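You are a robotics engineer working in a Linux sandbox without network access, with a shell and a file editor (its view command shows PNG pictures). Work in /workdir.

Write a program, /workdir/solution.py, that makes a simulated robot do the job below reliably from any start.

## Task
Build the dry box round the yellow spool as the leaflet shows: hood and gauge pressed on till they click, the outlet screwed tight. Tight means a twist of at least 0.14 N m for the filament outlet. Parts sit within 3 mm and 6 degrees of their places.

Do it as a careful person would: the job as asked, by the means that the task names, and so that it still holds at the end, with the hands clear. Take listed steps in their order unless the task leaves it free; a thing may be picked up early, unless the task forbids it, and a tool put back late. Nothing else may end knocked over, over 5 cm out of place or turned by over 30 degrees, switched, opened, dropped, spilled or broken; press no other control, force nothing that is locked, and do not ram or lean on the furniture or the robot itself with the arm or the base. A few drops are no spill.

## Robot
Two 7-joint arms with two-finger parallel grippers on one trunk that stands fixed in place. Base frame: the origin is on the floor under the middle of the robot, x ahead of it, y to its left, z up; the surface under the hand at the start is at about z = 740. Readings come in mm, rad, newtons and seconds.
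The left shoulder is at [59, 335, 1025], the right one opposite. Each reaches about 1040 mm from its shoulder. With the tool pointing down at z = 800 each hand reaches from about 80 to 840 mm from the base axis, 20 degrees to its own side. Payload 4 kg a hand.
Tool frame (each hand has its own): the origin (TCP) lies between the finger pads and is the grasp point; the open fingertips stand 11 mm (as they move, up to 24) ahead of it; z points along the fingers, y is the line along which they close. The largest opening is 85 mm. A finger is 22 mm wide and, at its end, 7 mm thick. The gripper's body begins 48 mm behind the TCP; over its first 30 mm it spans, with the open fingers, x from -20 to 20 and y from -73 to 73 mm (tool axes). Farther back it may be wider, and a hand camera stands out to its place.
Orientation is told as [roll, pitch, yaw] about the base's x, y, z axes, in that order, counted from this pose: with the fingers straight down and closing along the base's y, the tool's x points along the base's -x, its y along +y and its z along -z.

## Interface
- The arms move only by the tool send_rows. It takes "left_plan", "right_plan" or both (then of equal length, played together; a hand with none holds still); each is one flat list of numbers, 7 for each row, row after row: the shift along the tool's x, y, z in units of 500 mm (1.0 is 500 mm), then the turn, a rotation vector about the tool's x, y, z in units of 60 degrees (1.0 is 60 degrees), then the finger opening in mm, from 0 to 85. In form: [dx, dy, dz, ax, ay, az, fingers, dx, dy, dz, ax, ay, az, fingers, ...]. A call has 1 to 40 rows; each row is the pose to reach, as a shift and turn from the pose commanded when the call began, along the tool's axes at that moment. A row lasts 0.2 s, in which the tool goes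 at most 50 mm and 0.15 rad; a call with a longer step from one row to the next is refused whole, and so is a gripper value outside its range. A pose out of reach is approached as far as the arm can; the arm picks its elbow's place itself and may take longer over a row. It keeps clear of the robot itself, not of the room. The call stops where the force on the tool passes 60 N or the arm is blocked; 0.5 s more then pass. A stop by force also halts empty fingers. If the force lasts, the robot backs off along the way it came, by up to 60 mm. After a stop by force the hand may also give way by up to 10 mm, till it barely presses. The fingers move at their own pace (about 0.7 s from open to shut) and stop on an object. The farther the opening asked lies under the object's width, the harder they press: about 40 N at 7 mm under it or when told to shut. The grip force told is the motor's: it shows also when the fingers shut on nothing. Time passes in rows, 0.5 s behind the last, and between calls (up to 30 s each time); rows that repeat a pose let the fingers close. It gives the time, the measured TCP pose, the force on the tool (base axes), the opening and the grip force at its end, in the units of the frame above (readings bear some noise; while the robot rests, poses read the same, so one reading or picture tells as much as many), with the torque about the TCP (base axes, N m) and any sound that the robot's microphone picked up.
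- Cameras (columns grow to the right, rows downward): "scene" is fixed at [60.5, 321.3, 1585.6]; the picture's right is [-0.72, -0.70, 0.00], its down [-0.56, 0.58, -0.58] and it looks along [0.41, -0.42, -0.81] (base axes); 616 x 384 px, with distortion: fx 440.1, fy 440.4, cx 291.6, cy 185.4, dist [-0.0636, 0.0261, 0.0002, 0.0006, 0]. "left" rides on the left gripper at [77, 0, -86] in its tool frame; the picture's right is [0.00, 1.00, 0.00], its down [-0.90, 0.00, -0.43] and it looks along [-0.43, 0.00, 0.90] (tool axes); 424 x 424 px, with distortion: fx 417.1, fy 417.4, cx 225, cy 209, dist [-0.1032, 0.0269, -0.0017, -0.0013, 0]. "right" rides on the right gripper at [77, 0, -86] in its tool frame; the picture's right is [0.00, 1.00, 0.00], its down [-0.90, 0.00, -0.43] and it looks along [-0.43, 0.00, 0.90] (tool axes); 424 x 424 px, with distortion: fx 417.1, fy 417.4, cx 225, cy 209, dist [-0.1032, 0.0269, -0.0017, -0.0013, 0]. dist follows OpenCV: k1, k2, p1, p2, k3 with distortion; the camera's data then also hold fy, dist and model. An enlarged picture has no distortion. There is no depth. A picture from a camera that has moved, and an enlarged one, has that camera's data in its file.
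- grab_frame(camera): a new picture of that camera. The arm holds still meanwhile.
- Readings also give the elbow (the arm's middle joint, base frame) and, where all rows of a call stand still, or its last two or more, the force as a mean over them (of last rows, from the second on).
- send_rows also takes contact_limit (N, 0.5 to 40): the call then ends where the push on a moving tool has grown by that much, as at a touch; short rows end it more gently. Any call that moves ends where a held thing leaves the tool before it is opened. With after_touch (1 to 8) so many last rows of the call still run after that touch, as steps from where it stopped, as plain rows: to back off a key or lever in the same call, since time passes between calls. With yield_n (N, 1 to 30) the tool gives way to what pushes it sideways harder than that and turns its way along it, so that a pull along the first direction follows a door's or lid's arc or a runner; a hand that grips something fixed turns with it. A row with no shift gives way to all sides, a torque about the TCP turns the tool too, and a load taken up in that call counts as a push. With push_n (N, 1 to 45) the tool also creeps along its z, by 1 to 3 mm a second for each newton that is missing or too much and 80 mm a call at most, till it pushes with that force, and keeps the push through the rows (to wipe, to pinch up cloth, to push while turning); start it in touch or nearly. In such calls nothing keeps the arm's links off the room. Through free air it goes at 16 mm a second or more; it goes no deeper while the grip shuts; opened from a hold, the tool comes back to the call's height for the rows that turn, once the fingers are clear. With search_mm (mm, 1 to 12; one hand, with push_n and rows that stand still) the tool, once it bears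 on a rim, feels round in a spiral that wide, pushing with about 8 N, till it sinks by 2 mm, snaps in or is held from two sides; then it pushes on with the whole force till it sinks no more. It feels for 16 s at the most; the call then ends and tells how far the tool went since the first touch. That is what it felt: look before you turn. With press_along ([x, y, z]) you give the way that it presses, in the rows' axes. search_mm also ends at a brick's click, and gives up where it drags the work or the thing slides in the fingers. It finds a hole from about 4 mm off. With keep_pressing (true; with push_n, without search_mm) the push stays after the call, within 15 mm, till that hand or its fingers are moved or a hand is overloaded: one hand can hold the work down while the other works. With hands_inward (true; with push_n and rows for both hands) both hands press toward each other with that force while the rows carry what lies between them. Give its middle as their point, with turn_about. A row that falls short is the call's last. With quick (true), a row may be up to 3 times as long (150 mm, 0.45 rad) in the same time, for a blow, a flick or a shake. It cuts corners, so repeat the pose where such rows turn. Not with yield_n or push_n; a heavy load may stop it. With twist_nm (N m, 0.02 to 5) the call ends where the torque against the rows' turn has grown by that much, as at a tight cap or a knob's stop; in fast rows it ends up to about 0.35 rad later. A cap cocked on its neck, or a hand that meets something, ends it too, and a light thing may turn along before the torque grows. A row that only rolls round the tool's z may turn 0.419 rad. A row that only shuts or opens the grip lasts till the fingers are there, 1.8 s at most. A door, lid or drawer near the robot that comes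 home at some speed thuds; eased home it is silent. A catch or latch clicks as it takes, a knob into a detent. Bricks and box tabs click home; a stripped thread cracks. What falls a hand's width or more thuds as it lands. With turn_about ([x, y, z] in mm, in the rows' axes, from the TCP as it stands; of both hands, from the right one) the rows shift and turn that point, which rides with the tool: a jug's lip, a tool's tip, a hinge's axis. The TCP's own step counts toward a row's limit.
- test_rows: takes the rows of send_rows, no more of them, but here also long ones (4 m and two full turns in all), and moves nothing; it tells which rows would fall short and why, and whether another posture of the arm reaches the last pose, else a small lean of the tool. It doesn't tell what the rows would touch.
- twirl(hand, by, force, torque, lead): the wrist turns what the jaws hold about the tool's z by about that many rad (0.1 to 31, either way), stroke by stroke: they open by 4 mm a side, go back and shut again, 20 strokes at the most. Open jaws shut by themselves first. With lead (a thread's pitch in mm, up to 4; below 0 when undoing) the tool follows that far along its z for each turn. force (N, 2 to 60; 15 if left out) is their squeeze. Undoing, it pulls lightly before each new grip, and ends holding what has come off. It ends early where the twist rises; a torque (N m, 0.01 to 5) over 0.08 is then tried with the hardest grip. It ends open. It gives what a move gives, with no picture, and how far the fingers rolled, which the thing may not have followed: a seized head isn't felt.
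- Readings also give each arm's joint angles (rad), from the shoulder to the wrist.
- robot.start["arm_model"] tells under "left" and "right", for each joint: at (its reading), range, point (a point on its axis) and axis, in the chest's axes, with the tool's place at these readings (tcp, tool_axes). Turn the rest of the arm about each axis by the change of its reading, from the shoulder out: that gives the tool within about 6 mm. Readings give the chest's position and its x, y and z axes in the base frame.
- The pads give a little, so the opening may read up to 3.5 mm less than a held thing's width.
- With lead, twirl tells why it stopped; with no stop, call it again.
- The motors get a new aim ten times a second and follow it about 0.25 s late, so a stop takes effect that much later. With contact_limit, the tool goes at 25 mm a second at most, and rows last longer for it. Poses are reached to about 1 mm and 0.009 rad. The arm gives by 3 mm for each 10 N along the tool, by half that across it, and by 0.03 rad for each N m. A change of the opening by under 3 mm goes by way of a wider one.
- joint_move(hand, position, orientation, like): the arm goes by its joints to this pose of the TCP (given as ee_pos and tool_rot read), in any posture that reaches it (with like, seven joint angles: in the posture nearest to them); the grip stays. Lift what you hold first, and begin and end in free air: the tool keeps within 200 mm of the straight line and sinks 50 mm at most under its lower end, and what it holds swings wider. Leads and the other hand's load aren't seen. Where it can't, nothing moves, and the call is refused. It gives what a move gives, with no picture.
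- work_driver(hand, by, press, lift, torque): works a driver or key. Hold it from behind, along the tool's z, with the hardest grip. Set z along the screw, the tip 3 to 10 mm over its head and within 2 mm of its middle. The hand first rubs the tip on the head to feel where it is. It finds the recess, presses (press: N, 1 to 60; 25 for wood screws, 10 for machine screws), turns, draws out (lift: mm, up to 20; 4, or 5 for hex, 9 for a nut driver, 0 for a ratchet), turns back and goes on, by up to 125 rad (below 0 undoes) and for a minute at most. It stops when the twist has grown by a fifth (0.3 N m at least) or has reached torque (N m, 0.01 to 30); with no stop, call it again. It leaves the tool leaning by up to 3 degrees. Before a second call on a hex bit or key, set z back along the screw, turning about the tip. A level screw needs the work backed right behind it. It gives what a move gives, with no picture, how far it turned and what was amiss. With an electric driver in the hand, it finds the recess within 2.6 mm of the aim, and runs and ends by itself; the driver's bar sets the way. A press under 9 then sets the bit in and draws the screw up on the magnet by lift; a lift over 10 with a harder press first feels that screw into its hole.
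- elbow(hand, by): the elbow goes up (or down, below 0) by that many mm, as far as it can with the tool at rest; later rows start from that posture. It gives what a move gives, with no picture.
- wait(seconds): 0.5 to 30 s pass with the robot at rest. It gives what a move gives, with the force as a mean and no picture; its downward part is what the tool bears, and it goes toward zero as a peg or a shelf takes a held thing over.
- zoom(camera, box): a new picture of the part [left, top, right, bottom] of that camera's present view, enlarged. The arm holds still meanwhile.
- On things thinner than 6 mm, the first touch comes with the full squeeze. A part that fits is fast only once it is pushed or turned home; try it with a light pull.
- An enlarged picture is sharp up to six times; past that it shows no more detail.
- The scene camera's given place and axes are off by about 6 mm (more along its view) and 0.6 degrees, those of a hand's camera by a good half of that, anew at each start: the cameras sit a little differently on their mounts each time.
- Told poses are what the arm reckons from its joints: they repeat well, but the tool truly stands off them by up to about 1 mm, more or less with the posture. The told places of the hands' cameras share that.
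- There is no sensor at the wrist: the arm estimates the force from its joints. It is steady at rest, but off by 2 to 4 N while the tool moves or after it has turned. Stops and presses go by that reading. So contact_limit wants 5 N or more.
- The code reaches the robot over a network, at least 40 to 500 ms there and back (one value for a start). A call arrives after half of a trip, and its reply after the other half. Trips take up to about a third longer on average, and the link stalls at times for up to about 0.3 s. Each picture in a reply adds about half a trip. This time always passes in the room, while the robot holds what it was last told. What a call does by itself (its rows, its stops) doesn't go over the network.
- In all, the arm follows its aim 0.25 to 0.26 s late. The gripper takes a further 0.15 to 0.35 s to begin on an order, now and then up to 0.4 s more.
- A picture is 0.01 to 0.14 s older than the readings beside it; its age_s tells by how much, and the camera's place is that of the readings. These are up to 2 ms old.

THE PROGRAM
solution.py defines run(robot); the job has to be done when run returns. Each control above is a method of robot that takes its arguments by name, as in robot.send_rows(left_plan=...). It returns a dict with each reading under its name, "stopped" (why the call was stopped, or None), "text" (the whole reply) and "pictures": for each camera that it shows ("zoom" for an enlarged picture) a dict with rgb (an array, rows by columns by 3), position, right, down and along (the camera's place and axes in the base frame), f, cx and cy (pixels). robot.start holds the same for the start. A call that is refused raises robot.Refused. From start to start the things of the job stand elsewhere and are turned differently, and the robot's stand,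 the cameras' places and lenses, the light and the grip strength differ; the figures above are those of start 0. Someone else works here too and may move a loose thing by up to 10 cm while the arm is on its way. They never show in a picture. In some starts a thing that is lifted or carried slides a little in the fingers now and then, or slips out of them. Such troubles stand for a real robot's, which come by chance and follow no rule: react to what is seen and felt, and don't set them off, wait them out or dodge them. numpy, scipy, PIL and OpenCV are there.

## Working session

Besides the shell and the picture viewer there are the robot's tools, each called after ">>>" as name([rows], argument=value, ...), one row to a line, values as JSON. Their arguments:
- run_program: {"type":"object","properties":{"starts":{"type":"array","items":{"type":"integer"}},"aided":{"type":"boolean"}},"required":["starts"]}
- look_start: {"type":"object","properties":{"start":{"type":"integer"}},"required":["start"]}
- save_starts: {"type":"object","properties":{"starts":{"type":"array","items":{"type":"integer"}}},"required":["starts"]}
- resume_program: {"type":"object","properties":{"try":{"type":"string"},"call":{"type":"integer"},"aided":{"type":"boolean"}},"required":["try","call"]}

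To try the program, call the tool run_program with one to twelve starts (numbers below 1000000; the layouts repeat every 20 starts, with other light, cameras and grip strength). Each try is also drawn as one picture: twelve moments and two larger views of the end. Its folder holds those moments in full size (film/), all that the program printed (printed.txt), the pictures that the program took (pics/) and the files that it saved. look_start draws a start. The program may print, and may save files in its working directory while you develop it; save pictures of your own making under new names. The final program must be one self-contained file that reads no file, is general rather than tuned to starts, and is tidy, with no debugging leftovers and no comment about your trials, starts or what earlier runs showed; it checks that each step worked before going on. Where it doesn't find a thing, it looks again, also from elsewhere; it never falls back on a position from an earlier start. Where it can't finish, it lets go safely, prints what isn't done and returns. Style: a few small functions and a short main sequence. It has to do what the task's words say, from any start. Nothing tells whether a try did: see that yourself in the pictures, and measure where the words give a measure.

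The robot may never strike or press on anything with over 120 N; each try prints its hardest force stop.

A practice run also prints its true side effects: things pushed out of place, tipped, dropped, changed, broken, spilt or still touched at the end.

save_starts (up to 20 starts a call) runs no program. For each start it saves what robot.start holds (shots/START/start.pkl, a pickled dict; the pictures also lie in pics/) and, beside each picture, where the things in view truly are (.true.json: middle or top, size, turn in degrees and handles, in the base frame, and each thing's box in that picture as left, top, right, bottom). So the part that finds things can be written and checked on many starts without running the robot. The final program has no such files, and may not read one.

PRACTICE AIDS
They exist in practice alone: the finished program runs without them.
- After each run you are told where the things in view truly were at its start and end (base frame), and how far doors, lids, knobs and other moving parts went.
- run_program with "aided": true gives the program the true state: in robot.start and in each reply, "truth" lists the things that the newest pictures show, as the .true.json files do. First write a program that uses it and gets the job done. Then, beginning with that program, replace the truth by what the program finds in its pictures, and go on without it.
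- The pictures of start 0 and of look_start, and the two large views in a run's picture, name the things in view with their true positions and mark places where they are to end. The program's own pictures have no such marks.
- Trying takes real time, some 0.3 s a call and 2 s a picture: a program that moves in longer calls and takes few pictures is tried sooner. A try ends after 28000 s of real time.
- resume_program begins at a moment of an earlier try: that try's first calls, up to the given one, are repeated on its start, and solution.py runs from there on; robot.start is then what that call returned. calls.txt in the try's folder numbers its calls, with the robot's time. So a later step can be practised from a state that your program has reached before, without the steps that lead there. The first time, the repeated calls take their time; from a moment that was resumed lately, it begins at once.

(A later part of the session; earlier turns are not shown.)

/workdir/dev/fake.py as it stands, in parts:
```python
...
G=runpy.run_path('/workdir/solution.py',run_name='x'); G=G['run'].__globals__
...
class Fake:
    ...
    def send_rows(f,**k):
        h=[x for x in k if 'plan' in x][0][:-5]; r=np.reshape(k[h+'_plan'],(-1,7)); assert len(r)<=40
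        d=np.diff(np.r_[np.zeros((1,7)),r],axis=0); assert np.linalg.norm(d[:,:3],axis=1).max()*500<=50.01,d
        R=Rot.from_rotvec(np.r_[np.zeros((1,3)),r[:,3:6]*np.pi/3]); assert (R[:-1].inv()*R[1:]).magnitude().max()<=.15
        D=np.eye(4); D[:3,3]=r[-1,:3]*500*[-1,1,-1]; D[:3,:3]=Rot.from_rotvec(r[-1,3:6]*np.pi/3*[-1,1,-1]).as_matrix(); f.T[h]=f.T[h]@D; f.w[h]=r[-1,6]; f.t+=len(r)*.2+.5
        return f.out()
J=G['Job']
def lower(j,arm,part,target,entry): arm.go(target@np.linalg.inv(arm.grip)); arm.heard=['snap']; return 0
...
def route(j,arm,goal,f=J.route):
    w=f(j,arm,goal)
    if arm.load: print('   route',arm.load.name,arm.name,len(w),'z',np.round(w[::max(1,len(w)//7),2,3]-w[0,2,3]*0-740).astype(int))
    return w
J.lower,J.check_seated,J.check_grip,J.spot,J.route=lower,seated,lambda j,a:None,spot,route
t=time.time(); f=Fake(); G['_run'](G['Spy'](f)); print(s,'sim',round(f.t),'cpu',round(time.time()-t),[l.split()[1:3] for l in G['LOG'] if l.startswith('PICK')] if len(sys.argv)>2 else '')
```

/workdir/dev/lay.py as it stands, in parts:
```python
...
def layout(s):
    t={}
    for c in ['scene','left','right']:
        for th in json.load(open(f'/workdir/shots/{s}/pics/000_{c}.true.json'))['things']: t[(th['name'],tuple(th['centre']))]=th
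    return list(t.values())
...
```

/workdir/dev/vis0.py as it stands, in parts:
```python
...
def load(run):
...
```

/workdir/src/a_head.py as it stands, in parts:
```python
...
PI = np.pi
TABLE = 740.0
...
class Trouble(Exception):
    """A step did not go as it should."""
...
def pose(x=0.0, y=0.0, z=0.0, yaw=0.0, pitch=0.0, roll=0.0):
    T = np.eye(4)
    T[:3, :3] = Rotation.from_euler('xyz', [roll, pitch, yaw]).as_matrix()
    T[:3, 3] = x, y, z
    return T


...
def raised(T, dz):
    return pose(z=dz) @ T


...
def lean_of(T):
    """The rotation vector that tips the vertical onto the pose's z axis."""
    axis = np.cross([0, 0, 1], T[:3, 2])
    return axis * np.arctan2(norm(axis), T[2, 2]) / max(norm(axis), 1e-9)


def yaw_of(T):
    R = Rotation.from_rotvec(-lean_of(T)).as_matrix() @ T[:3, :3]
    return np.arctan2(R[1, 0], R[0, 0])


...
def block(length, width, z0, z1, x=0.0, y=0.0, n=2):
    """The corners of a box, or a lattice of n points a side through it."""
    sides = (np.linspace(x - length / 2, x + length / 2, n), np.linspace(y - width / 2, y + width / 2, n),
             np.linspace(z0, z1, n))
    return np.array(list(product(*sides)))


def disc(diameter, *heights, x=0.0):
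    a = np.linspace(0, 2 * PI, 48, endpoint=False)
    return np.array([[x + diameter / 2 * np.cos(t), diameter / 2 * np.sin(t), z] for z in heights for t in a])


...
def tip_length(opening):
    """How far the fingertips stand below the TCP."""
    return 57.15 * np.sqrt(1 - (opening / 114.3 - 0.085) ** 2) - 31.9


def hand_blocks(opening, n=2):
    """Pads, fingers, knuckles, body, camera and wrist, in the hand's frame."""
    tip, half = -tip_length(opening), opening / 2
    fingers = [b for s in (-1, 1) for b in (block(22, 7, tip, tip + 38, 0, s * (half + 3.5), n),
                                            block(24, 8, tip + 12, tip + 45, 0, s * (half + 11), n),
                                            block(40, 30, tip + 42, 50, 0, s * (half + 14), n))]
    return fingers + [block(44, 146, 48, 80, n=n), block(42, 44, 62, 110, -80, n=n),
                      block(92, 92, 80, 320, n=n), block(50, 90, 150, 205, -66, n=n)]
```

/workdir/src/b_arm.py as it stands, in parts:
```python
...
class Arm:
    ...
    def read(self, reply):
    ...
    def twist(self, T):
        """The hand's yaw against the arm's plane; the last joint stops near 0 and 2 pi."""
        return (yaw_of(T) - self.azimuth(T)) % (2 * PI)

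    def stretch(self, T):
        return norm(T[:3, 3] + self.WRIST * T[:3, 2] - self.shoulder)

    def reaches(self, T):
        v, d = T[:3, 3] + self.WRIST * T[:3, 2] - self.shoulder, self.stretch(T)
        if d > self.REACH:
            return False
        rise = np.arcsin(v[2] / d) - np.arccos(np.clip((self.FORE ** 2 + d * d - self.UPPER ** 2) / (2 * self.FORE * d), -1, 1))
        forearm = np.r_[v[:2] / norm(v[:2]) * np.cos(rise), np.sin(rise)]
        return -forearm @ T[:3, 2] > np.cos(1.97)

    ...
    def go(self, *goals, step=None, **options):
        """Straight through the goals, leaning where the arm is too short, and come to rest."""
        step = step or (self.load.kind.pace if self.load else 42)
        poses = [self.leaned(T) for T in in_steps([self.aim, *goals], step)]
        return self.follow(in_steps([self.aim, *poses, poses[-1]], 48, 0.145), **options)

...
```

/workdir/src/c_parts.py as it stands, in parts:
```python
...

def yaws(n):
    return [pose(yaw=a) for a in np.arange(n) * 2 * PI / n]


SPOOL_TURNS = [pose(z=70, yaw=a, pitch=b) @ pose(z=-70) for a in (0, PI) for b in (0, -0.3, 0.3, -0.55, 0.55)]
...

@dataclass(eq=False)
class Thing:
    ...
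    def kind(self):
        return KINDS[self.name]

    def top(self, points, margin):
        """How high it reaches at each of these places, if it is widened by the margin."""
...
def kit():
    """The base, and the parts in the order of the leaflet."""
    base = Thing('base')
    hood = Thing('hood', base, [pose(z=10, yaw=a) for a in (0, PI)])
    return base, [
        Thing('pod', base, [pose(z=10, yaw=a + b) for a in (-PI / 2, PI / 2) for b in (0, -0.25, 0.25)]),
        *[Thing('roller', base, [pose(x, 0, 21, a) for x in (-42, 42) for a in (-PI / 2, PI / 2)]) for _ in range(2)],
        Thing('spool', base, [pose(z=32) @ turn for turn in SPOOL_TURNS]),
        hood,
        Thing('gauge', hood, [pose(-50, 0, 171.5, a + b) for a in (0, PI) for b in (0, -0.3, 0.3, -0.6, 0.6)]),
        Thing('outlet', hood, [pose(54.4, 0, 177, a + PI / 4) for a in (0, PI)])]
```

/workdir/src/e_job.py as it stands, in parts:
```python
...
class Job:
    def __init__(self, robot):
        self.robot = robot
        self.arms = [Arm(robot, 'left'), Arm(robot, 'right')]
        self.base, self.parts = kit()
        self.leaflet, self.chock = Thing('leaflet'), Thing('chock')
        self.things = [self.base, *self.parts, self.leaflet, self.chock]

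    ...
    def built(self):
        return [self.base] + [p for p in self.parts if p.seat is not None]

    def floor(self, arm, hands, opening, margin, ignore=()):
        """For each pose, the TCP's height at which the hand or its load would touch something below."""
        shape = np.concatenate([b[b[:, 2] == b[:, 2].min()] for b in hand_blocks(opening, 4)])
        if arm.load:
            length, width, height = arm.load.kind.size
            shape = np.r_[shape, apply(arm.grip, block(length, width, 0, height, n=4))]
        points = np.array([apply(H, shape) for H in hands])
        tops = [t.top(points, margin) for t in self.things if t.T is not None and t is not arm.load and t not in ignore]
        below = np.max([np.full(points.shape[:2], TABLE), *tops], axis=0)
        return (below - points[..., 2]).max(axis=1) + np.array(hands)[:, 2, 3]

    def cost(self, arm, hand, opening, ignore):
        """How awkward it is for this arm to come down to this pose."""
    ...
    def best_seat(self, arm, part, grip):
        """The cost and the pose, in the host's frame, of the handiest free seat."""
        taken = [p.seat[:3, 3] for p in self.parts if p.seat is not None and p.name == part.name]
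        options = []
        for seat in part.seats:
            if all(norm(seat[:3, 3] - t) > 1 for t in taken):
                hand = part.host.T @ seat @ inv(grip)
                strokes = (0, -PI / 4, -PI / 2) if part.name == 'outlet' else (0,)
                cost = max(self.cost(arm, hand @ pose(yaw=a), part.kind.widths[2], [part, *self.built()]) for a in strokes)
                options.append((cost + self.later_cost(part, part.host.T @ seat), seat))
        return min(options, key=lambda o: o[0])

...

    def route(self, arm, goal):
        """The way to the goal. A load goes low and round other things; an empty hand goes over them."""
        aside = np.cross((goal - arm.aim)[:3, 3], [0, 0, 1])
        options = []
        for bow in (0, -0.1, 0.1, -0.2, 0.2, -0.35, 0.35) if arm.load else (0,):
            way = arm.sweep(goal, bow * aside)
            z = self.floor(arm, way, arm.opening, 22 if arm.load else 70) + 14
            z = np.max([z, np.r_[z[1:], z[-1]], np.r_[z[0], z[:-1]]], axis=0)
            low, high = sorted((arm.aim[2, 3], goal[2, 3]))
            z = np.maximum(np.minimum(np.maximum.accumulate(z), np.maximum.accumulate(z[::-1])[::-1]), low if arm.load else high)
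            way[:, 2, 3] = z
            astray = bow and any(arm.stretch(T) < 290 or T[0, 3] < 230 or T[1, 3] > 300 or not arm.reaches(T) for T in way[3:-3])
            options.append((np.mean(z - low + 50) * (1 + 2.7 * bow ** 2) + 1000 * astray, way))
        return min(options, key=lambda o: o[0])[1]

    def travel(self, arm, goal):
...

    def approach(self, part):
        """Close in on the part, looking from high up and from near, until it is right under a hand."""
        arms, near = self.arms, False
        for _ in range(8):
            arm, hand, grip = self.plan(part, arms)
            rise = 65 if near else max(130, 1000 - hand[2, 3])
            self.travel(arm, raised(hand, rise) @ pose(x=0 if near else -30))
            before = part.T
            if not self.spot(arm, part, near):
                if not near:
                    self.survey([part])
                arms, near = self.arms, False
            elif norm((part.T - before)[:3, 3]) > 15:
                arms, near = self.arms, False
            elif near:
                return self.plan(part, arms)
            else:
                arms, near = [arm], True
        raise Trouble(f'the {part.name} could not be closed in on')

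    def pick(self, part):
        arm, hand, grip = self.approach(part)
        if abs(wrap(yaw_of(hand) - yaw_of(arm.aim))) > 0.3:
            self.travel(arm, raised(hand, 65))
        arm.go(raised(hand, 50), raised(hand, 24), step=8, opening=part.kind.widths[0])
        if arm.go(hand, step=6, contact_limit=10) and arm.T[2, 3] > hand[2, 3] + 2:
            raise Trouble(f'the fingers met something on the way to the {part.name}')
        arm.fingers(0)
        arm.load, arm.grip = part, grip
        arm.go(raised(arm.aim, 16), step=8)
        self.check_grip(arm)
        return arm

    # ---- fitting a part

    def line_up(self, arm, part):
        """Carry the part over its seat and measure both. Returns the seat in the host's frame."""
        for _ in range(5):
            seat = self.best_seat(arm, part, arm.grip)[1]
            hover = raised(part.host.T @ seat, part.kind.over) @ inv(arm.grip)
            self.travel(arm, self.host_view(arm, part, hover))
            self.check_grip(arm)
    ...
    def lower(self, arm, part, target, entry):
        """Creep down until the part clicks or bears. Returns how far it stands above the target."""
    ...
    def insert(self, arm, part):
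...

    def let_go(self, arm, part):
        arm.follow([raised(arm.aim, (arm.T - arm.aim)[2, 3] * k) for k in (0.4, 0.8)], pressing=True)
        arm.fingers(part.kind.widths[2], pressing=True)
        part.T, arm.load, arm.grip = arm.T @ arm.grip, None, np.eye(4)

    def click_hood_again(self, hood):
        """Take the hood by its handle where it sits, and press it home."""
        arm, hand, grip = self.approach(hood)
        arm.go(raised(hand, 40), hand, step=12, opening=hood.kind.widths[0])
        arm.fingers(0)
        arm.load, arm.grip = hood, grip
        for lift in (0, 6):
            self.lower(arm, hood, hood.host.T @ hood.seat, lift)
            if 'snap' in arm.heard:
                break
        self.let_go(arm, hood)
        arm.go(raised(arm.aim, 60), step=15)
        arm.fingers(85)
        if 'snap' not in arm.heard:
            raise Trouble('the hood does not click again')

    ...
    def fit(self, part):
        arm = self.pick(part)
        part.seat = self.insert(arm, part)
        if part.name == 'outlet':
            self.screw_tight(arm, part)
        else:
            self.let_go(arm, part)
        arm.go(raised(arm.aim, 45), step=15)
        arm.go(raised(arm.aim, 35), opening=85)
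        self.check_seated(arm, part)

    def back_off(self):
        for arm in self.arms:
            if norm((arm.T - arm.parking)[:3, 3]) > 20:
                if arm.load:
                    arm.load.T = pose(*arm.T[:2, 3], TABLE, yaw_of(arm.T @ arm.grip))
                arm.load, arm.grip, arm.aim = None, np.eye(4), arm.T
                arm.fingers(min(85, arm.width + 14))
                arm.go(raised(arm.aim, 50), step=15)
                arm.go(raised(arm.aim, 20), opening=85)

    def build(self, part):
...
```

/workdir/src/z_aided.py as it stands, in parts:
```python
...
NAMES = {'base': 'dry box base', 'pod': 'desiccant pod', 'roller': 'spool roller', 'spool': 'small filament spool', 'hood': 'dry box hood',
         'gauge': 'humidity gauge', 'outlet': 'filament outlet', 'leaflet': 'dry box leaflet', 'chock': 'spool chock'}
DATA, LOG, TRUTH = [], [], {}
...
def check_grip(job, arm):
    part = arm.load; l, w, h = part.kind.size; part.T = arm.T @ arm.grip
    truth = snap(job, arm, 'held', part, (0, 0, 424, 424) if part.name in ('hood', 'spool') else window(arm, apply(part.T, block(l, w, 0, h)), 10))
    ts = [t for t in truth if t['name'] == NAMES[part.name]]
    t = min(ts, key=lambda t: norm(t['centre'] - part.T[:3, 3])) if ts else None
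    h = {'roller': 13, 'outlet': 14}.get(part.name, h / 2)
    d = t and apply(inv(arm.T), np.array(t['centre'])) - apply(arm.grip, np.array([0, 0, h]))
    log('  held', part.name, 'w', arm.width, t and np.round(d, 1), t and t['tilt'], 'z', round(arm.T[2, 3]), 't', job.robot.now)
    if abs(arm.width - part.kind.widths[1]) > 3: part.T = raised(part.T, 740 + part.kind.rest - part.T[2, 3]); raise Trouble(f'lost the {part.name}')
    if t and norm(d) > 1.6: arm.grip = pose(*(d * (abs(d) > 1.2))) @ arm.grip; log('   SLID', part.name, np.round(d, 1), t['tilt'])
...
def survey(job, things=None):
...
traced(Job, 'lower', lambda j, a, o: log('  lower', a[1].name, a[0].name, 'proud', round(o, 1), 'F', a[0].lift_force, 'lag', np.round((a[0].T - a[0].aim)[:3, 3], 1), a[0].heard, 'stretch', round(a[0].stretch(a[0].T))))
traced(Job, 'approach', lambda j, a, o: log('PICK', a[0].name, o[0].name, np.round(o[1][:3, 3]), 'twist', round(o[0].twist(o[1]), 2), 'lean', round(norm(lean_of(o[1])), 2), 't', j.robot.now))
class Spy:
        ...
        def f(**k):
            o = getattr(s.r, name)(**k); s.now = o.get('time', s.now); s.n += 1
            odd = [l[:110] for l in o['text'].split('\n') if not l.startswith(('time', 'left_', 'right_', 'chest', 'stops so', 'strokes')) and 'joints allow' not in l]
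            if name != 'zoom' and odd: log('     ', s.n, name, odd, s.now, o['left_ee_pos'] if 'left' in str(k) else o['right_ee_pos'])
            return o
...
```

```bash
cd /workdir; cat > dev/why.py <<'E'
import sys,runpy,pickle,numpy as np
sys.path.insert(0,'/workdir/dev'); from lay import layout
np.set_printoptions(precision=1,suppress=True)
for s in map(int,sys.argv[1:]):
    print(s)
    for t in layout(s): print('  ',t['name'],t['centre'],t['yaw'],t.get('size'))
E
python dev/why.py 2 8 12
```

```text
2
   dry box base [519.0, -28.0, 760.0] -93.0 [168.0, 84.0, 40.0]
   spool roller [365.0, 57.0, 753.0] -106.0 [26.0, 26.0, 64.0]
   spool roller [524.0, 233.0, 753.0] -63.0 [26.0, 26.0, 64.0]
   desiccant pod [669.0, -34.0, 749.0] -88.0 [44.0, 44.0, 18.0]
   small filament spool [595.0, 139.0, 817.0] -18.0 [140.0, 140.0, 44.0]
   dry box hood [514.0, -245.0, 840.0] -100.0 [161.0, 77.0, 200.0]
   humidity gauge [410.0, -263.0, 749.0] -172.0 [45.0, 45.0, 19.0]
   filament outlet [433.0, -17.0, 754.0] -174.0 [26.0, 26.0, 28.0]
   outlet stand [375.0, -80.0, 747.0] -90.0 [36.0, 36.0, 14.0]
   spool chock [595.0, 139.0, 753.0] -18.0 [112.0, 64.0, 26.0]
   dry box leaflet [844.0, -42.0, 873.0] -83.0 [420.0, 193.0, 265.0]Traceback (most recent call last):
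  File "/workdir/dev/why.py", line 6, in <module>
    for t in layout(s): print('  ',t['name'],t['centre'],t['yaw'],t.get('size'))
                                                         ~^^^^^^^
KeyError: 'yaw'
```

```bash
cd /workdir; sed -i "s/t\['yaw'\]/t.get('yaw')/" dev/why.py; python dev/why.py 2 8 12 | tail -28
cat > dev/dbg.py <<'E'
import sys,re
src=open('/workdir/dev/fake.py').read()
src=src.replace("t=time.time(); f=Fake()","""
def plan(j,part,arms,f=J.plan):
    try: return f(j,part,arms)
    except Exception:
        np.set_printoptions(precision=1,suppress=True)
        for arm in arms:
            grip=np.linalg.inv(G['pose'](*part.kind.grasp))
            print(arm.name,'seat',j.best_seat(arm,part,grip)[0], part.T[:3,3])
            for turn in part.kind.turns[::max(1,len(part.kind.turns)//8)]:
                hand=part.T@turn@np.linalg.inv(grip); print('  pick',round(j.cost(arm,hand,part.kind.widths[0],[part])),arm.reaches(hand),round(arm.stretch(hand)),[t.name for t in j.things if t is not part and t.T is not None and j.floor(arm,[hand],part.kind.widths[0],2,[x for x in j.things if x is not t])[0]>hand[2,3]+.01])
            for seat in part.seats:
                hand=part.host.T@seat@np.linalg.inv(grip); print('  seat',arm.reaches(hand),round(arm.stretch(hand)),[t.name for t in j.things if t is not part and t.T is not None and j.floor(arm,[hand],part.kind.widths[2],2,[x for x in j.things if x is not t])[0]>hand[2,3]+.01])
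        raise SystemExit
J.plan=plan
t=time.time(); f=Fake()""")
exec(src)
E
for s in 2 8 12; do echo == $s; python dev/dbg.py $s; done
```

```text
   red motor lead [499.0, -500.0, 743.0] None None
   red plug [375.0, -474.0, 746.0] 90.0 [15.0, 13.0, 37.0]
8
   dry box base [588.0, 0.0, 760.0] -73.0 [168.0, 84.0, 40.0]
   spool roller [413.0, 34.0, 753.0] -61.0 [26.0, 26.0, 64.0]
   spool roller [499.0, 266.0, 753.0] -111.0 [26.0, 26.0, 64.0]
   desiccant pod [466.0, -138.0, 749.0] 128.0 [44.0, 44.0, 18.0]
   small filament spool [613.0, 246.0, 817.0] -48.0 [140.0, 140.0, 44.0]
   dry box hood [637.0, -293.0, 840.0] 16.0 [161.0, 77.0, 200.0]
   humidity gauge [611.0, -167.0, 749.0] 130.0 [45.0, 45.0, 19.0]
   filament outlet [717.0, 140.0, 754.0] -129.0 [26.0, 26.0, 28.0]
   spool chock [613.0, 246.0, 753.0] -48.0 [112.0, 64.0, 26.0]
   outlet stand [425.0, -30.0, 747.0] -90.0 [36.0, 36.0, 14.0]
   red plug [425.0, -424.0, 746.0] 90.0 [15.0, 13.0, 37.0]
   red motor lead [549.0, -450.0, 743.0] None None
   red plug [425.0, -476.0, 746.0] 90.0 [15.0, 13.0, 37.0]
   dry box leaflet [887.0, -10.0, 873.0] -91.0 [420.0, 193.0, 265.0]
12
   dry box base [571.0, -3.0, 760.0] -6.0 [168.0, 84.0, 40.0]
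   spool roller [374.0, -5.0, 753.0] -63.0 [26.0, 26.0, 64.0]
   spool roller [385.0, 132.0, 753.0] -63.0 [26.0, 26.0, 64.0]
   desiccant pod [386.0, -188.0, 749.0] 145.0 [44.0, 44.0, 18.0]
   small filament spool [596.0, 201.0, 817.0] -20.0 [140.0, 140.0, 44.0]
   dry box hood [585.0, -231.0, 840.0] -156.0 [161.0, 77.0, 200.0]
   humidity gauge [361.0, -299.0, 749.0] -4.0 [45.0, 45.0, 19.0]
   filament outlet [530.0, -90.0, 754.0] 154.0 [26.0, 26.0, 28.0]
   outlet stand [375.0, -80.0, 747.0] -90.0 [36.0, 36.0, 14.0]
   spool chock [596.0, 201.0, 753.0] -20.0 [112.0, 64.0, 26.0]
== 2
   route pod right 15 z [46 46 46 84 84 84 84 84]
   route roller right 10 z [48 48 48 86 86 86 86 86 86 86]
left seat 55.74926419580784 [524. 233. 740.]
  pick 1156 True 477 ['spool']
  pick 1161 True 477 ['spool']
  seat True 565 ['base', 'roller']
  seat True 565 ['base', 'roller']
  seat True 612 ['base']
  seat True 612 ['base']
right seat 55.24648125691175 [524. 233. 740.]
  pick 2241 False 732 ['spool']
  pick 2217 False 732 ['spool']
  seat True 581 ['base', 'roller']
  seat True 581 ['base', 'roller']
  seat True 531 ['base']
  seat True 531 ['base']
== 8
   route pod left 13 z [46 46 46 46 46 84 84 84 84 84 84 84 84]
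   route roller left 10 z [48 48 48 86 86 86 86 86 86 86]
left seat 17.90817470826001 [499. 266. 740.]
  pick 1215 True 447 ['spool']
  pick 1157 True 447 ['spool']
  seat True 597 ['base', 'roller']
  seat True 597 ['base', 'roller']
  seat True 660 ['base']
  seat True 660 ['base']
right seat 4.591739635725254 [499. 266. 740.]
  pick 2223 False 742 ['spool']
  pick 2229 False 742 ['spool']
  seat True 640 ['base', 'roller']
  seat True 640 ['base', 'roller']
  seat True 618 ['base']
  seat True 618 ['base']
== 12
   route pod right 15 z [46 46 46 75 84 84 84 84]
   route roller left 9 z [48 48 48 86 86 86 86 86 86]
   route roller right 16 z [48 48 48 86 93 93 93 86]
   route spool left 8 z [168 168 168 168 168 168 189 189]
   route hood right 14 z [218 218 248 264 388 388 388]
   route gauge right 25 z [ 47  47  47  47  47  47 176 256 256]
left seat 6.805013548300366 [530. -90. 740.]
  pick 1157 True 633 ['spool', 'hood']
  pick 1158 True 633 ['hood']
  pick 1159 True 633 ['hood']
  pick 1161 True 633 ['spool', 'hood']
  pick 1162 True 633 ['spool', 'hood']
  pick 1164 True 633 ['spool', 'hood', 'gauge']
  pick 1166 True 633 ['spool', 'hood']
  pick 1256 True 633 ['spool', 'hood']
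  seat True 613 ['hood']
  seat True 613 ['hood']
right seat 1.7875831024523103 [530. -90. 740.]
  pick 1167 True 531 ['spool', 'hood']
  pick 1197 True 531 ['hood']
  pick 1158 True 531 ['hood']
  pick 1156 True 531 ['spool', 'hood']
  pick 1155 True 531 ['spool', 'hood']
  pick 1157 True 531 ['spool', 'hood', 'gauge']
  pick 1158 True 531 ['spool', 'hood']
  pick 1160 True 531 ['spool', 'hood']
  seat True 616 ['hood']
  seat True 616 ['hood']
```

```bash
cd /workdir/src; python - <<'E'
import re
a=open('a_head.py').read()
old=a[a.index('def hand_blocks'):]
new='''def hand_blocks(opening, n=2):
    """Pads, fingers, knuckles, body, camera and wrist, in the hand's frame."""
    tip, half = -tip_length(opening), opening / 2
    fingers = [b for s in (-1, 1) for b in (block(22, 7, tip, tip + 38, 0, s * (half + 3.5), n),
                                            block(24, 8, tip + 12, tip + 45, 0, s * (half + 11), n),
                                            block(40, 32, tip + 42, 50, 0, s * (half + 15), n))]
    return fingers + [block(42, 124 + opening / 4, 48, 95, n=n), block(42, 44, 62, 110, -80, n=n),
                      disc(90, *np.linspace(80, 320, n)), block(50, 90, 150, 205, -66, n=n)]


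'''
open('a_head.py','w').write(a.replace(old,new))

c=open('c_parts.py').read()
old=c[c.index('def yaws'):c.index('@dataclass(eq=False)')]
new='''def turns(n, axis_z=0.0, pitches=(0,), rolls=(0,)):
    """Even turns about the vertical, each with these tips about a point at the given height."""
    return [pose(z=axis_z, yaw=a, pitch=b, roll=c) @ pose(z=-axis_z)
            for a, b, c in product(np.arange(n) * 2 * PI / n, pitches, rolls)]


@dataclass
class Kind:
    size: tuple                 # length, width and height
    rest: float = 0.0           # its underside above the table, as it is laid out
    grasp: tuple = (0, 0, 0)    # where the TCP holds it
    turns: list = None          # turns that leave it the same
    width: float = 0.0          # between the pads
    release: float = 0.0        # the opening that lets it go
    over: float = 45.0          # this high above its seat it clears the work
    entry: float = 12.0         # from this high above its seat it may touch
    creep: float = 2.5          # the length of one step down from there
    click: float = 0.0          # if it clicks home: the hardest push to try, in N
    pace: float = 21.0          # how far it is carried in one row


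KINDS = {
    'base': Kind((168, 84, 40)),
    'leaflet': Kind((420, 193, 265)),
    'chock': Kind((112, 64, 26)),
    'stand': Kind((36, 36, 14)),
    'pod': Kind((44, 44, 18), 0, (0, 0, 30), turns(24), 44, 52, 45, 9),
    'roller': Kind((64, 26, 26), 0, (0, 0, 32), turns(2, 13, rolls=(0, -0.22, 0.22)), 20, 27, 35, 13),
    'spool': Kind((140, 44, 140), 7, (0, 0, 128), turns(2, 70, (0, -0.3, 0.3, -0.55, 0.55)), 44, 62, 35, 9, pace=11),
    'hood': Kind((161, 77, 200), 0, (4, 0, 202.5), turns(1), 16, 40, 176, 14, 2.5, 24),
    'gauge': Kind((45, 45, 19), 0, (0, 0, 31.5), turns(24), 45, 55, 45, 11, 1.4, 10),
    'outlet': Kind((26, 26, 31), 0, (0, 0, 32), turns(24), 26, 36, 40, 7, 1.4),
}


@dataclass
class Hold:
    """A way to take a part."""
    cost: float
    arm: Arm
    hand: np.ndarray    # the hand's pose
    grip: np.ndarray    # the part's pose in the hand
    width: float        # between the pads
    final: bool         # whether the part can be fitted from this hold, or only set aside


'''
c=c.replace(old,new).replace("for turn in SPOOL_TURNS]","for turn in KINDS['spool'].turns]")
open('c_parts.py','w').write(c)

j=open('e_job.py').read()
j=j.replace("""        self.leaflet, self.chock = Thing('leaflet'), Thing('chock')
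        self.things = [self.base, *self.parts, self.leaflet, self.chock]""","""        self.things = [self.base, *self.parts, Thing('leaflet'), Thing('chock'), Thing('stand')]""")
j=j.replace("np.concatenate([b[b[:, 2] == b[:, 2].min()] for b in hand_blocks(opening, 4)])","np.concatenate(hand_blocks(opening, 4))")
j=j.replace("np.full(points.shape[:2], TABLE)","np.full(points.shape[:2], TABLE + 1)")
j=j.replace("part.kind.widths[2], [part, *self.built()]","part.kind.release, [part, *self.built()]")
old=j[j.index('    def plan('):j.index('    def route(')]
new='''    def free_place(self, arm, part, grip, width):
        """The cost and the pose of a place on the table where the part would stand upright and clear of the rest."""
        spots = np.array(list(product(range(320, 600, 30), range(-240, 250, 30), [TABLE + part.kind.rest])))
        others = [t for t in self.things if t.T is not None and t is not part]
        crowded = sum(penalty * (t.top(spots, margin + 0.25 * t.kind.size[2]) > 0)
                      for t in others for margin, penalty in ((35, 2000), (55, 300), (80, 60)))
        spot = spots[np.argmin(crowded + norm(spots - part.T[:3, 3], axis=1))]
        places = [pose(*spot) @ turn for turn in turns(12)]
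        return min(((self.cost(arm, T @ inv(grip), width + 12, [part]), T) for T in places), key=lambda o: o[0])

    def holds(self, part, arms, final):
        """The plain holds of a part, or the slanted and crosswise ones that get it out of a tight or fallen place."""
        kind, slants = part.kind, (0, -0.3, 0.3, -0.55, 0.55, -0.8, 0.8)
        ways = [(pose(*kind.grasp, side), kind.width) for side in ((0, PI) if part.name == 'hood' else (0,))]
        if not final and kind.size[2] < 40:
            ways = [(slant @ pose(*kind.grasp), kind.width) for slant in turns(1, 15, slants)]
            if part.name == 'roller':
                ways += [(pose(yaw=PI / 2) @ slant @ pose(z=26), 64) for slant in turns(1, 13, slants)]
        for arm, (local, width) in product(arms, ways):
            grip = inv(local)
            placing = (self.best_seat(arm, part, grip)[0] + 12 * abs(yaw_of(local)) if final else
                       self.free_place(arm, part, grip, width)[0] / 4 + 90)
            for turn in kind.turns if placing < 300 else ():
                hand = part.T @ turn @ local
                yield Hold(placing + self.cost(arm, hand, width + 17, [part]), arm, hand, grip, width, final)

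    def plan(self, part, arms):
        holds = list(self.holds(part, arms, True))
        if all(h.cost > 140 for h in holds):
            holds += self.holds(part, arms, False)
        if all(h.cost >= 1000 for h in holds):
            raise Trouble(f'no hand can take the {part.name}')
        return min(holds, key=lambda h: h.cost)

'''
j=j.replace(old,new)
old=j[j.index('    def approach('):j.index('    # ---- fitting a part')]
new='''    def approach(self, part):
        """Close in on the part, looking from high up and from near, until it is right under a hand."""
        arms, near = self.arms, False
        for _ in range(8):
            hold = self.plan(part, arms)
            x, y, z = hold.hand[:3, 3]
            self.travel(hold.arm, hold.hand @ pose(z=65) if near else pose(x, y, max(z + 130, 1000), yaw_of(hold.hand)) @ pose(x=-30))
            before = part.T
            if not self.spot(hold.arm, part, near):
                if not near:
                    self.survey([part])
                arms, near = self.arms, False
            elif norm((part.T - before)[:3, 3]) > 15:
                arms, near = self.arms, False
            elif near:
                return self.plan(part, arms)
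            else:
                arms, near = [hold.arm], True
        raise Trouble(f'the {part.name} could not be closed in on')

    def pick(self, part):
        hold = self.approach(part)
        arm, hand = hold.arm, hold.hand
        if norm((hand - arm.aim)[:3, :3]) > 0.2:
            self.travel(arm, hand @ pose(z=65))
        arm.go(hand @ pose(z=50), hand @ pose(z=24), step=8, opening=hold.width + 17)
        if arm.go(hand, step=6, contact_limit=10) and arm.T[2, 3] > hand[2, 3] + 2:
            raise Trouble(f'the fingers met something on the way to the {part.name}')
        arm.fingers(0)
        arm.load, arm.grip = part, hold.grip
        if abs(arm.width - hold.width) > 3.5:
            raise Trouble(f'the fingers missed the {part.name}')
        arm.go(raised(arm.aim, 16), step=8)
        return hold

    def set_aside(self, hold, part):
        """Stand the part upright on a free spot, to be taken afresh."""
        arm, place = hold.arm, self.free_place(hold.arm, part, hold.grip, hold.width)[1]
        self.travel(arm, raised(place, 22) @ inv(arm.grip))
        self.lower(arm, part, place, 12)
        self.let_go(arm, part, hold.width + 12)
        self.withdraw(arm)

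'''
j=j.replace(old,new)
j=j.replace("def let_go(self, arm, part):","def let_go(self, arm, part, opening=None):").replace("arm.fingers(part.kind.widths[2], pressing=True)","arm.fingers(opening or part.kind.release, pressing=True)")
j=j.replace("""    def click_hood_again(self, hood):""","""    def withdraw(self, arm):
        arm.go(arm.aim @ pose(z=45), step=15)
        arm.go(raised(arm.aim, 35), opening=85)

    def click_hood_again(self, hood):""")
j=j.replace("""        arm, hand, grip = self.approach(hood)
        arm.go(raised(hand, 40), hand, step=12, opening=hood.kind.widths[0])
        arm.fingers(0)
        arm.load, arm.grip = hood, grip
""","""        hold = self.approach(hood)
        arm = hold.arm
        arm.go(raised(hold.hand, 40), hold.hand, step=12, opening=hood.kind.release)
        arm.fingers(0)
        arm.load, arm.grip = hood, hold.grip
""")
j=j.replace("""        arm.go(raised(arm.aim, 60), step=15)
        arm.fingers(85)
        if 'snap' not in""","""        self.withdraw(arm)
        if 'snap' not in""")
j=j.replace("""                arm.go(raised(arm.aim, 60), step=15)
                arm.fingers(85)
""","""                self.withdraw(arm)
""")
j=j.replace("""        arm = self.pick(part)
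        part.seat""","""        hold = self.pick(part)
        if not hold.final:
            self.set_aside(hold, part)
            hold = self.pick(part)
            if not hold.final:
                self.set_aside(hold, part)
                raise Trouble('it still stands awkwardly')
        arm = hold.arm
        self.check_grip(arm)
        part.seat""")
j=j.replace("""        arm.go(raised(arm.aim, 45), step=15)
        arm.go(raised(arm.aim, 35), opening=85)
        self.check_seated""","""        self.withdraw(arm)
        self.check_seated""")
j=j.replace("""                arm.go(raised(arm.aim, 50), step=15)
                arm.go(raised(arm.aim, 20), opening=85)
""","""                self.withdraw(arm)
""")
open('e_job.py','w').write(j)
z=open('z_aided.py').read()
z=z.replace("'chock': 'spool chock'}","'chock': 'spool chock', 'stand': 'outlet stand'}").replace("part.kind.widths[1]","part.kind.width")
z=z.replace("o[0].name, np.round(o[1][:3, 3]), 'twist', round(o[0].twist(o[1]), 2), 'lean', round(norm(lean_of(o[1])), 2), 't'","o.arm.name, np.round(o.hand[:3, 3]), 'twist', round(o.arm.twist(o.hand), 2), 'lean', round(norm(lean_of(o.hand)), 2), 'cost', round(o.cost), o.final, 't'")
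open('z_aided.py','w').write(z)
E
grep -n "widths" *.py; cat a_head.py b_arm.py c_parts.py e_job.py z_aided.py > ../solution.py; cd ..
python - <<'E'
f=open('dev/fake.py').read()
f=f.replace("f.w[h]=r[-1,6];","f.w[h]=r[-1,6] or f.w[h]-17;")
f=f.replace("print('   route',arm.load.name,arm.name,len(w),'z',np.round(w[::max(1,len(w)//7),2,3]-w[0,2,3]*0-740).astype(int))","RT.append(f'{arm.load.name[:3]} {int((w@arm.grip)[:,2,3].max()-740)}/{int(np.mean((w@arm.grip)[:,2,3])-740)}')")
f=f.replace("J=G['Job']","J=G['Job']; RT=[]")
f=f.replace("[l.split()[1:3] for l in G['LOG'] if l.startswith('PICK')] if len(sys.argv)>2 else '')","RT,[l[5:].split(' t ')[0] for l in G['LOG'] if l.startswith('PICK') and ('False' in l or int(l.split('cost ')[1].split()[0])>110)])")
open('dev/fake.py','w').write(f)
E
(for s in 0 1 2 3 4 5 6 7 8 9; do python dev/fake.py $s; done > /tmp/a.txt 2>&1 &  for s in 10 11 12 13 14 15 16 17 19; do python dev/fake.py $s; done > /tmp/b.txt 2>&1; wait); cat /tmp/a.txt /tmp/b.txt | grep -v '^real'
```

```text
0 sim 245 cpu 5 ['pod 54/51', 'rol 54/40', 'rol 54/35', 'spo 61/45', 'hoo 186/128', 'gau 224/109', 'out 224/205'] []
1 sim 238 cpu 5 ['pod 54/42', 'rol 54/48', 'rol 54/31', 'spo 61/53', 'hoo 186/113', 'gau 224/111', 'out 224/212'] []
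2 sim 278 cpu 21 ['pod 54/41', 'rol 54/42', 'rol 48/25', 'rol 61/33', 'spo 61/56', 'hoo 186/160', 'gau 224/95', 'out 16/16', 'out 224/135'] ['roller left [523. 236. 766.] twist 5.39 lean 0.22 cost 127 False', 'outlet left [428. -17. 771.] twist 0.76 lean 0.3 cost 128 False']
3 sim 238 cpu 5 ['pod 54/40', 'rol 54/45', 'rol 55/30', 'spo 81/54', 'hoo 203/155', 'gau 224/116', 'out 224/95'] []
4 sim 235 cpu 5 ['pod 54/40', 'rol 54/38', 'rol 61/43', 'spo 61/44', 'hoo 186/97', 'gau 224/109', 'out 224/161'] []
5 sim 227 cpu 5 ['pod 54/42', 'rol 54/33', 'rol 54/39', 'spo 61/53', 'hoo 186/98', 'gau 224/98', 'out 224/119'] []
6 sim 231 cpu 5 ['pod 54/54', 'rol 54/35', 'rol 61/38', 'spo 61/43', 'hoo 186/103', 'gau 224/125', 'out 224/160'] []
7 sim 273 cpu 13 ['pod 16/16', 'pod 54/47', 'rol 54/43', 'rol 159/71', 'spo 61/55', 'hoo 186/119', 'gau 224/217', 'out 224/207'] ['pod right [ 648. -158.  769.] twist 4.95 lean 0.3 cost 128 False', 'roller right [526. 293. 772.] twist 5.08 lean 0.22 cost 135 True']
8 sim 251 cpu 5 ['pod 54/39', 'rol 54/46', 'rol 158/75', 'spo 61/56', 'hoo 186/130', 'gau 224/188', 'out 224/163'] []
9 sim 242 cpu 5 ['pod 54/43', 'rol 54/44', 'rol 61/32', 'spo 61/54', 'hoo 186/97', 'gau 224/199', 'out 224/219'] []
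10 sim 240 cpu 5 ['pod 54/33', 'rol 54/39', 'rol 54/34', 'spo 61/46', 'hoo 186/120', 'gau 224/209', 'out 224/170'] []
11 sim 245 cpu 5 ['pod 54/32', 'rol 54/40', 'rol 94/68', 'spo 61/46', 'hoo 186/74', 'gau 224/147', 'out 224/114'] []
12 sim 259 cpu 13 ['pod 54/38', 'rol 54/41', 'rol 61/36', 'spo 61/45', 'hoo 186/109', 'gau 224/75', 'out 16/16', 'out 224/151'] ['outlet right [530. -95. 771.] twist 1.11 lean 0.3 cost 128 False']
13 sim 232 cpu 5 ['pod 54/44', 'rol 54/39', 'rol 54/44', 'spo 81/54', 'hoo 203/89', 'gau 224/193', 'out 224/78'] []
14 sim 253 cpu 5 ['pod 136/61', 'rol 54/49', 'rol 81/64', 'spo 61/48', 'hoo 186/104', 'gau 224/186', 'out 224/79'] []
15 sim 258 cpu 5 ['pod 54/51', 'rol 54/40', 'rol 160/77', 'spo 61/58', 'hoo 186/128', 'gau 224/114', 'out 224/220'] []
16 sim 237 cpu 5 ['pod 54/43', 'rol 54/50', 'rol 54/41', 'spo 61/57', 'hoo 186/69', 'gau 224/205', 'out 224/89'] []
17 sim 219 cpu 4 ['pod 136/112', 'rol 91/40', 'rol 54/28', 'spo 214/74', 'hoo 186/121', 'gau 224/214', 'out 224/103'] []
19 sim 238 cpu 5 ['pod 54/42', 'rol 214/134', 'rol 165/135', 'spo 103/67', 'hoo 186/143', 'gau 224/94', 'out 224/190'] []
```

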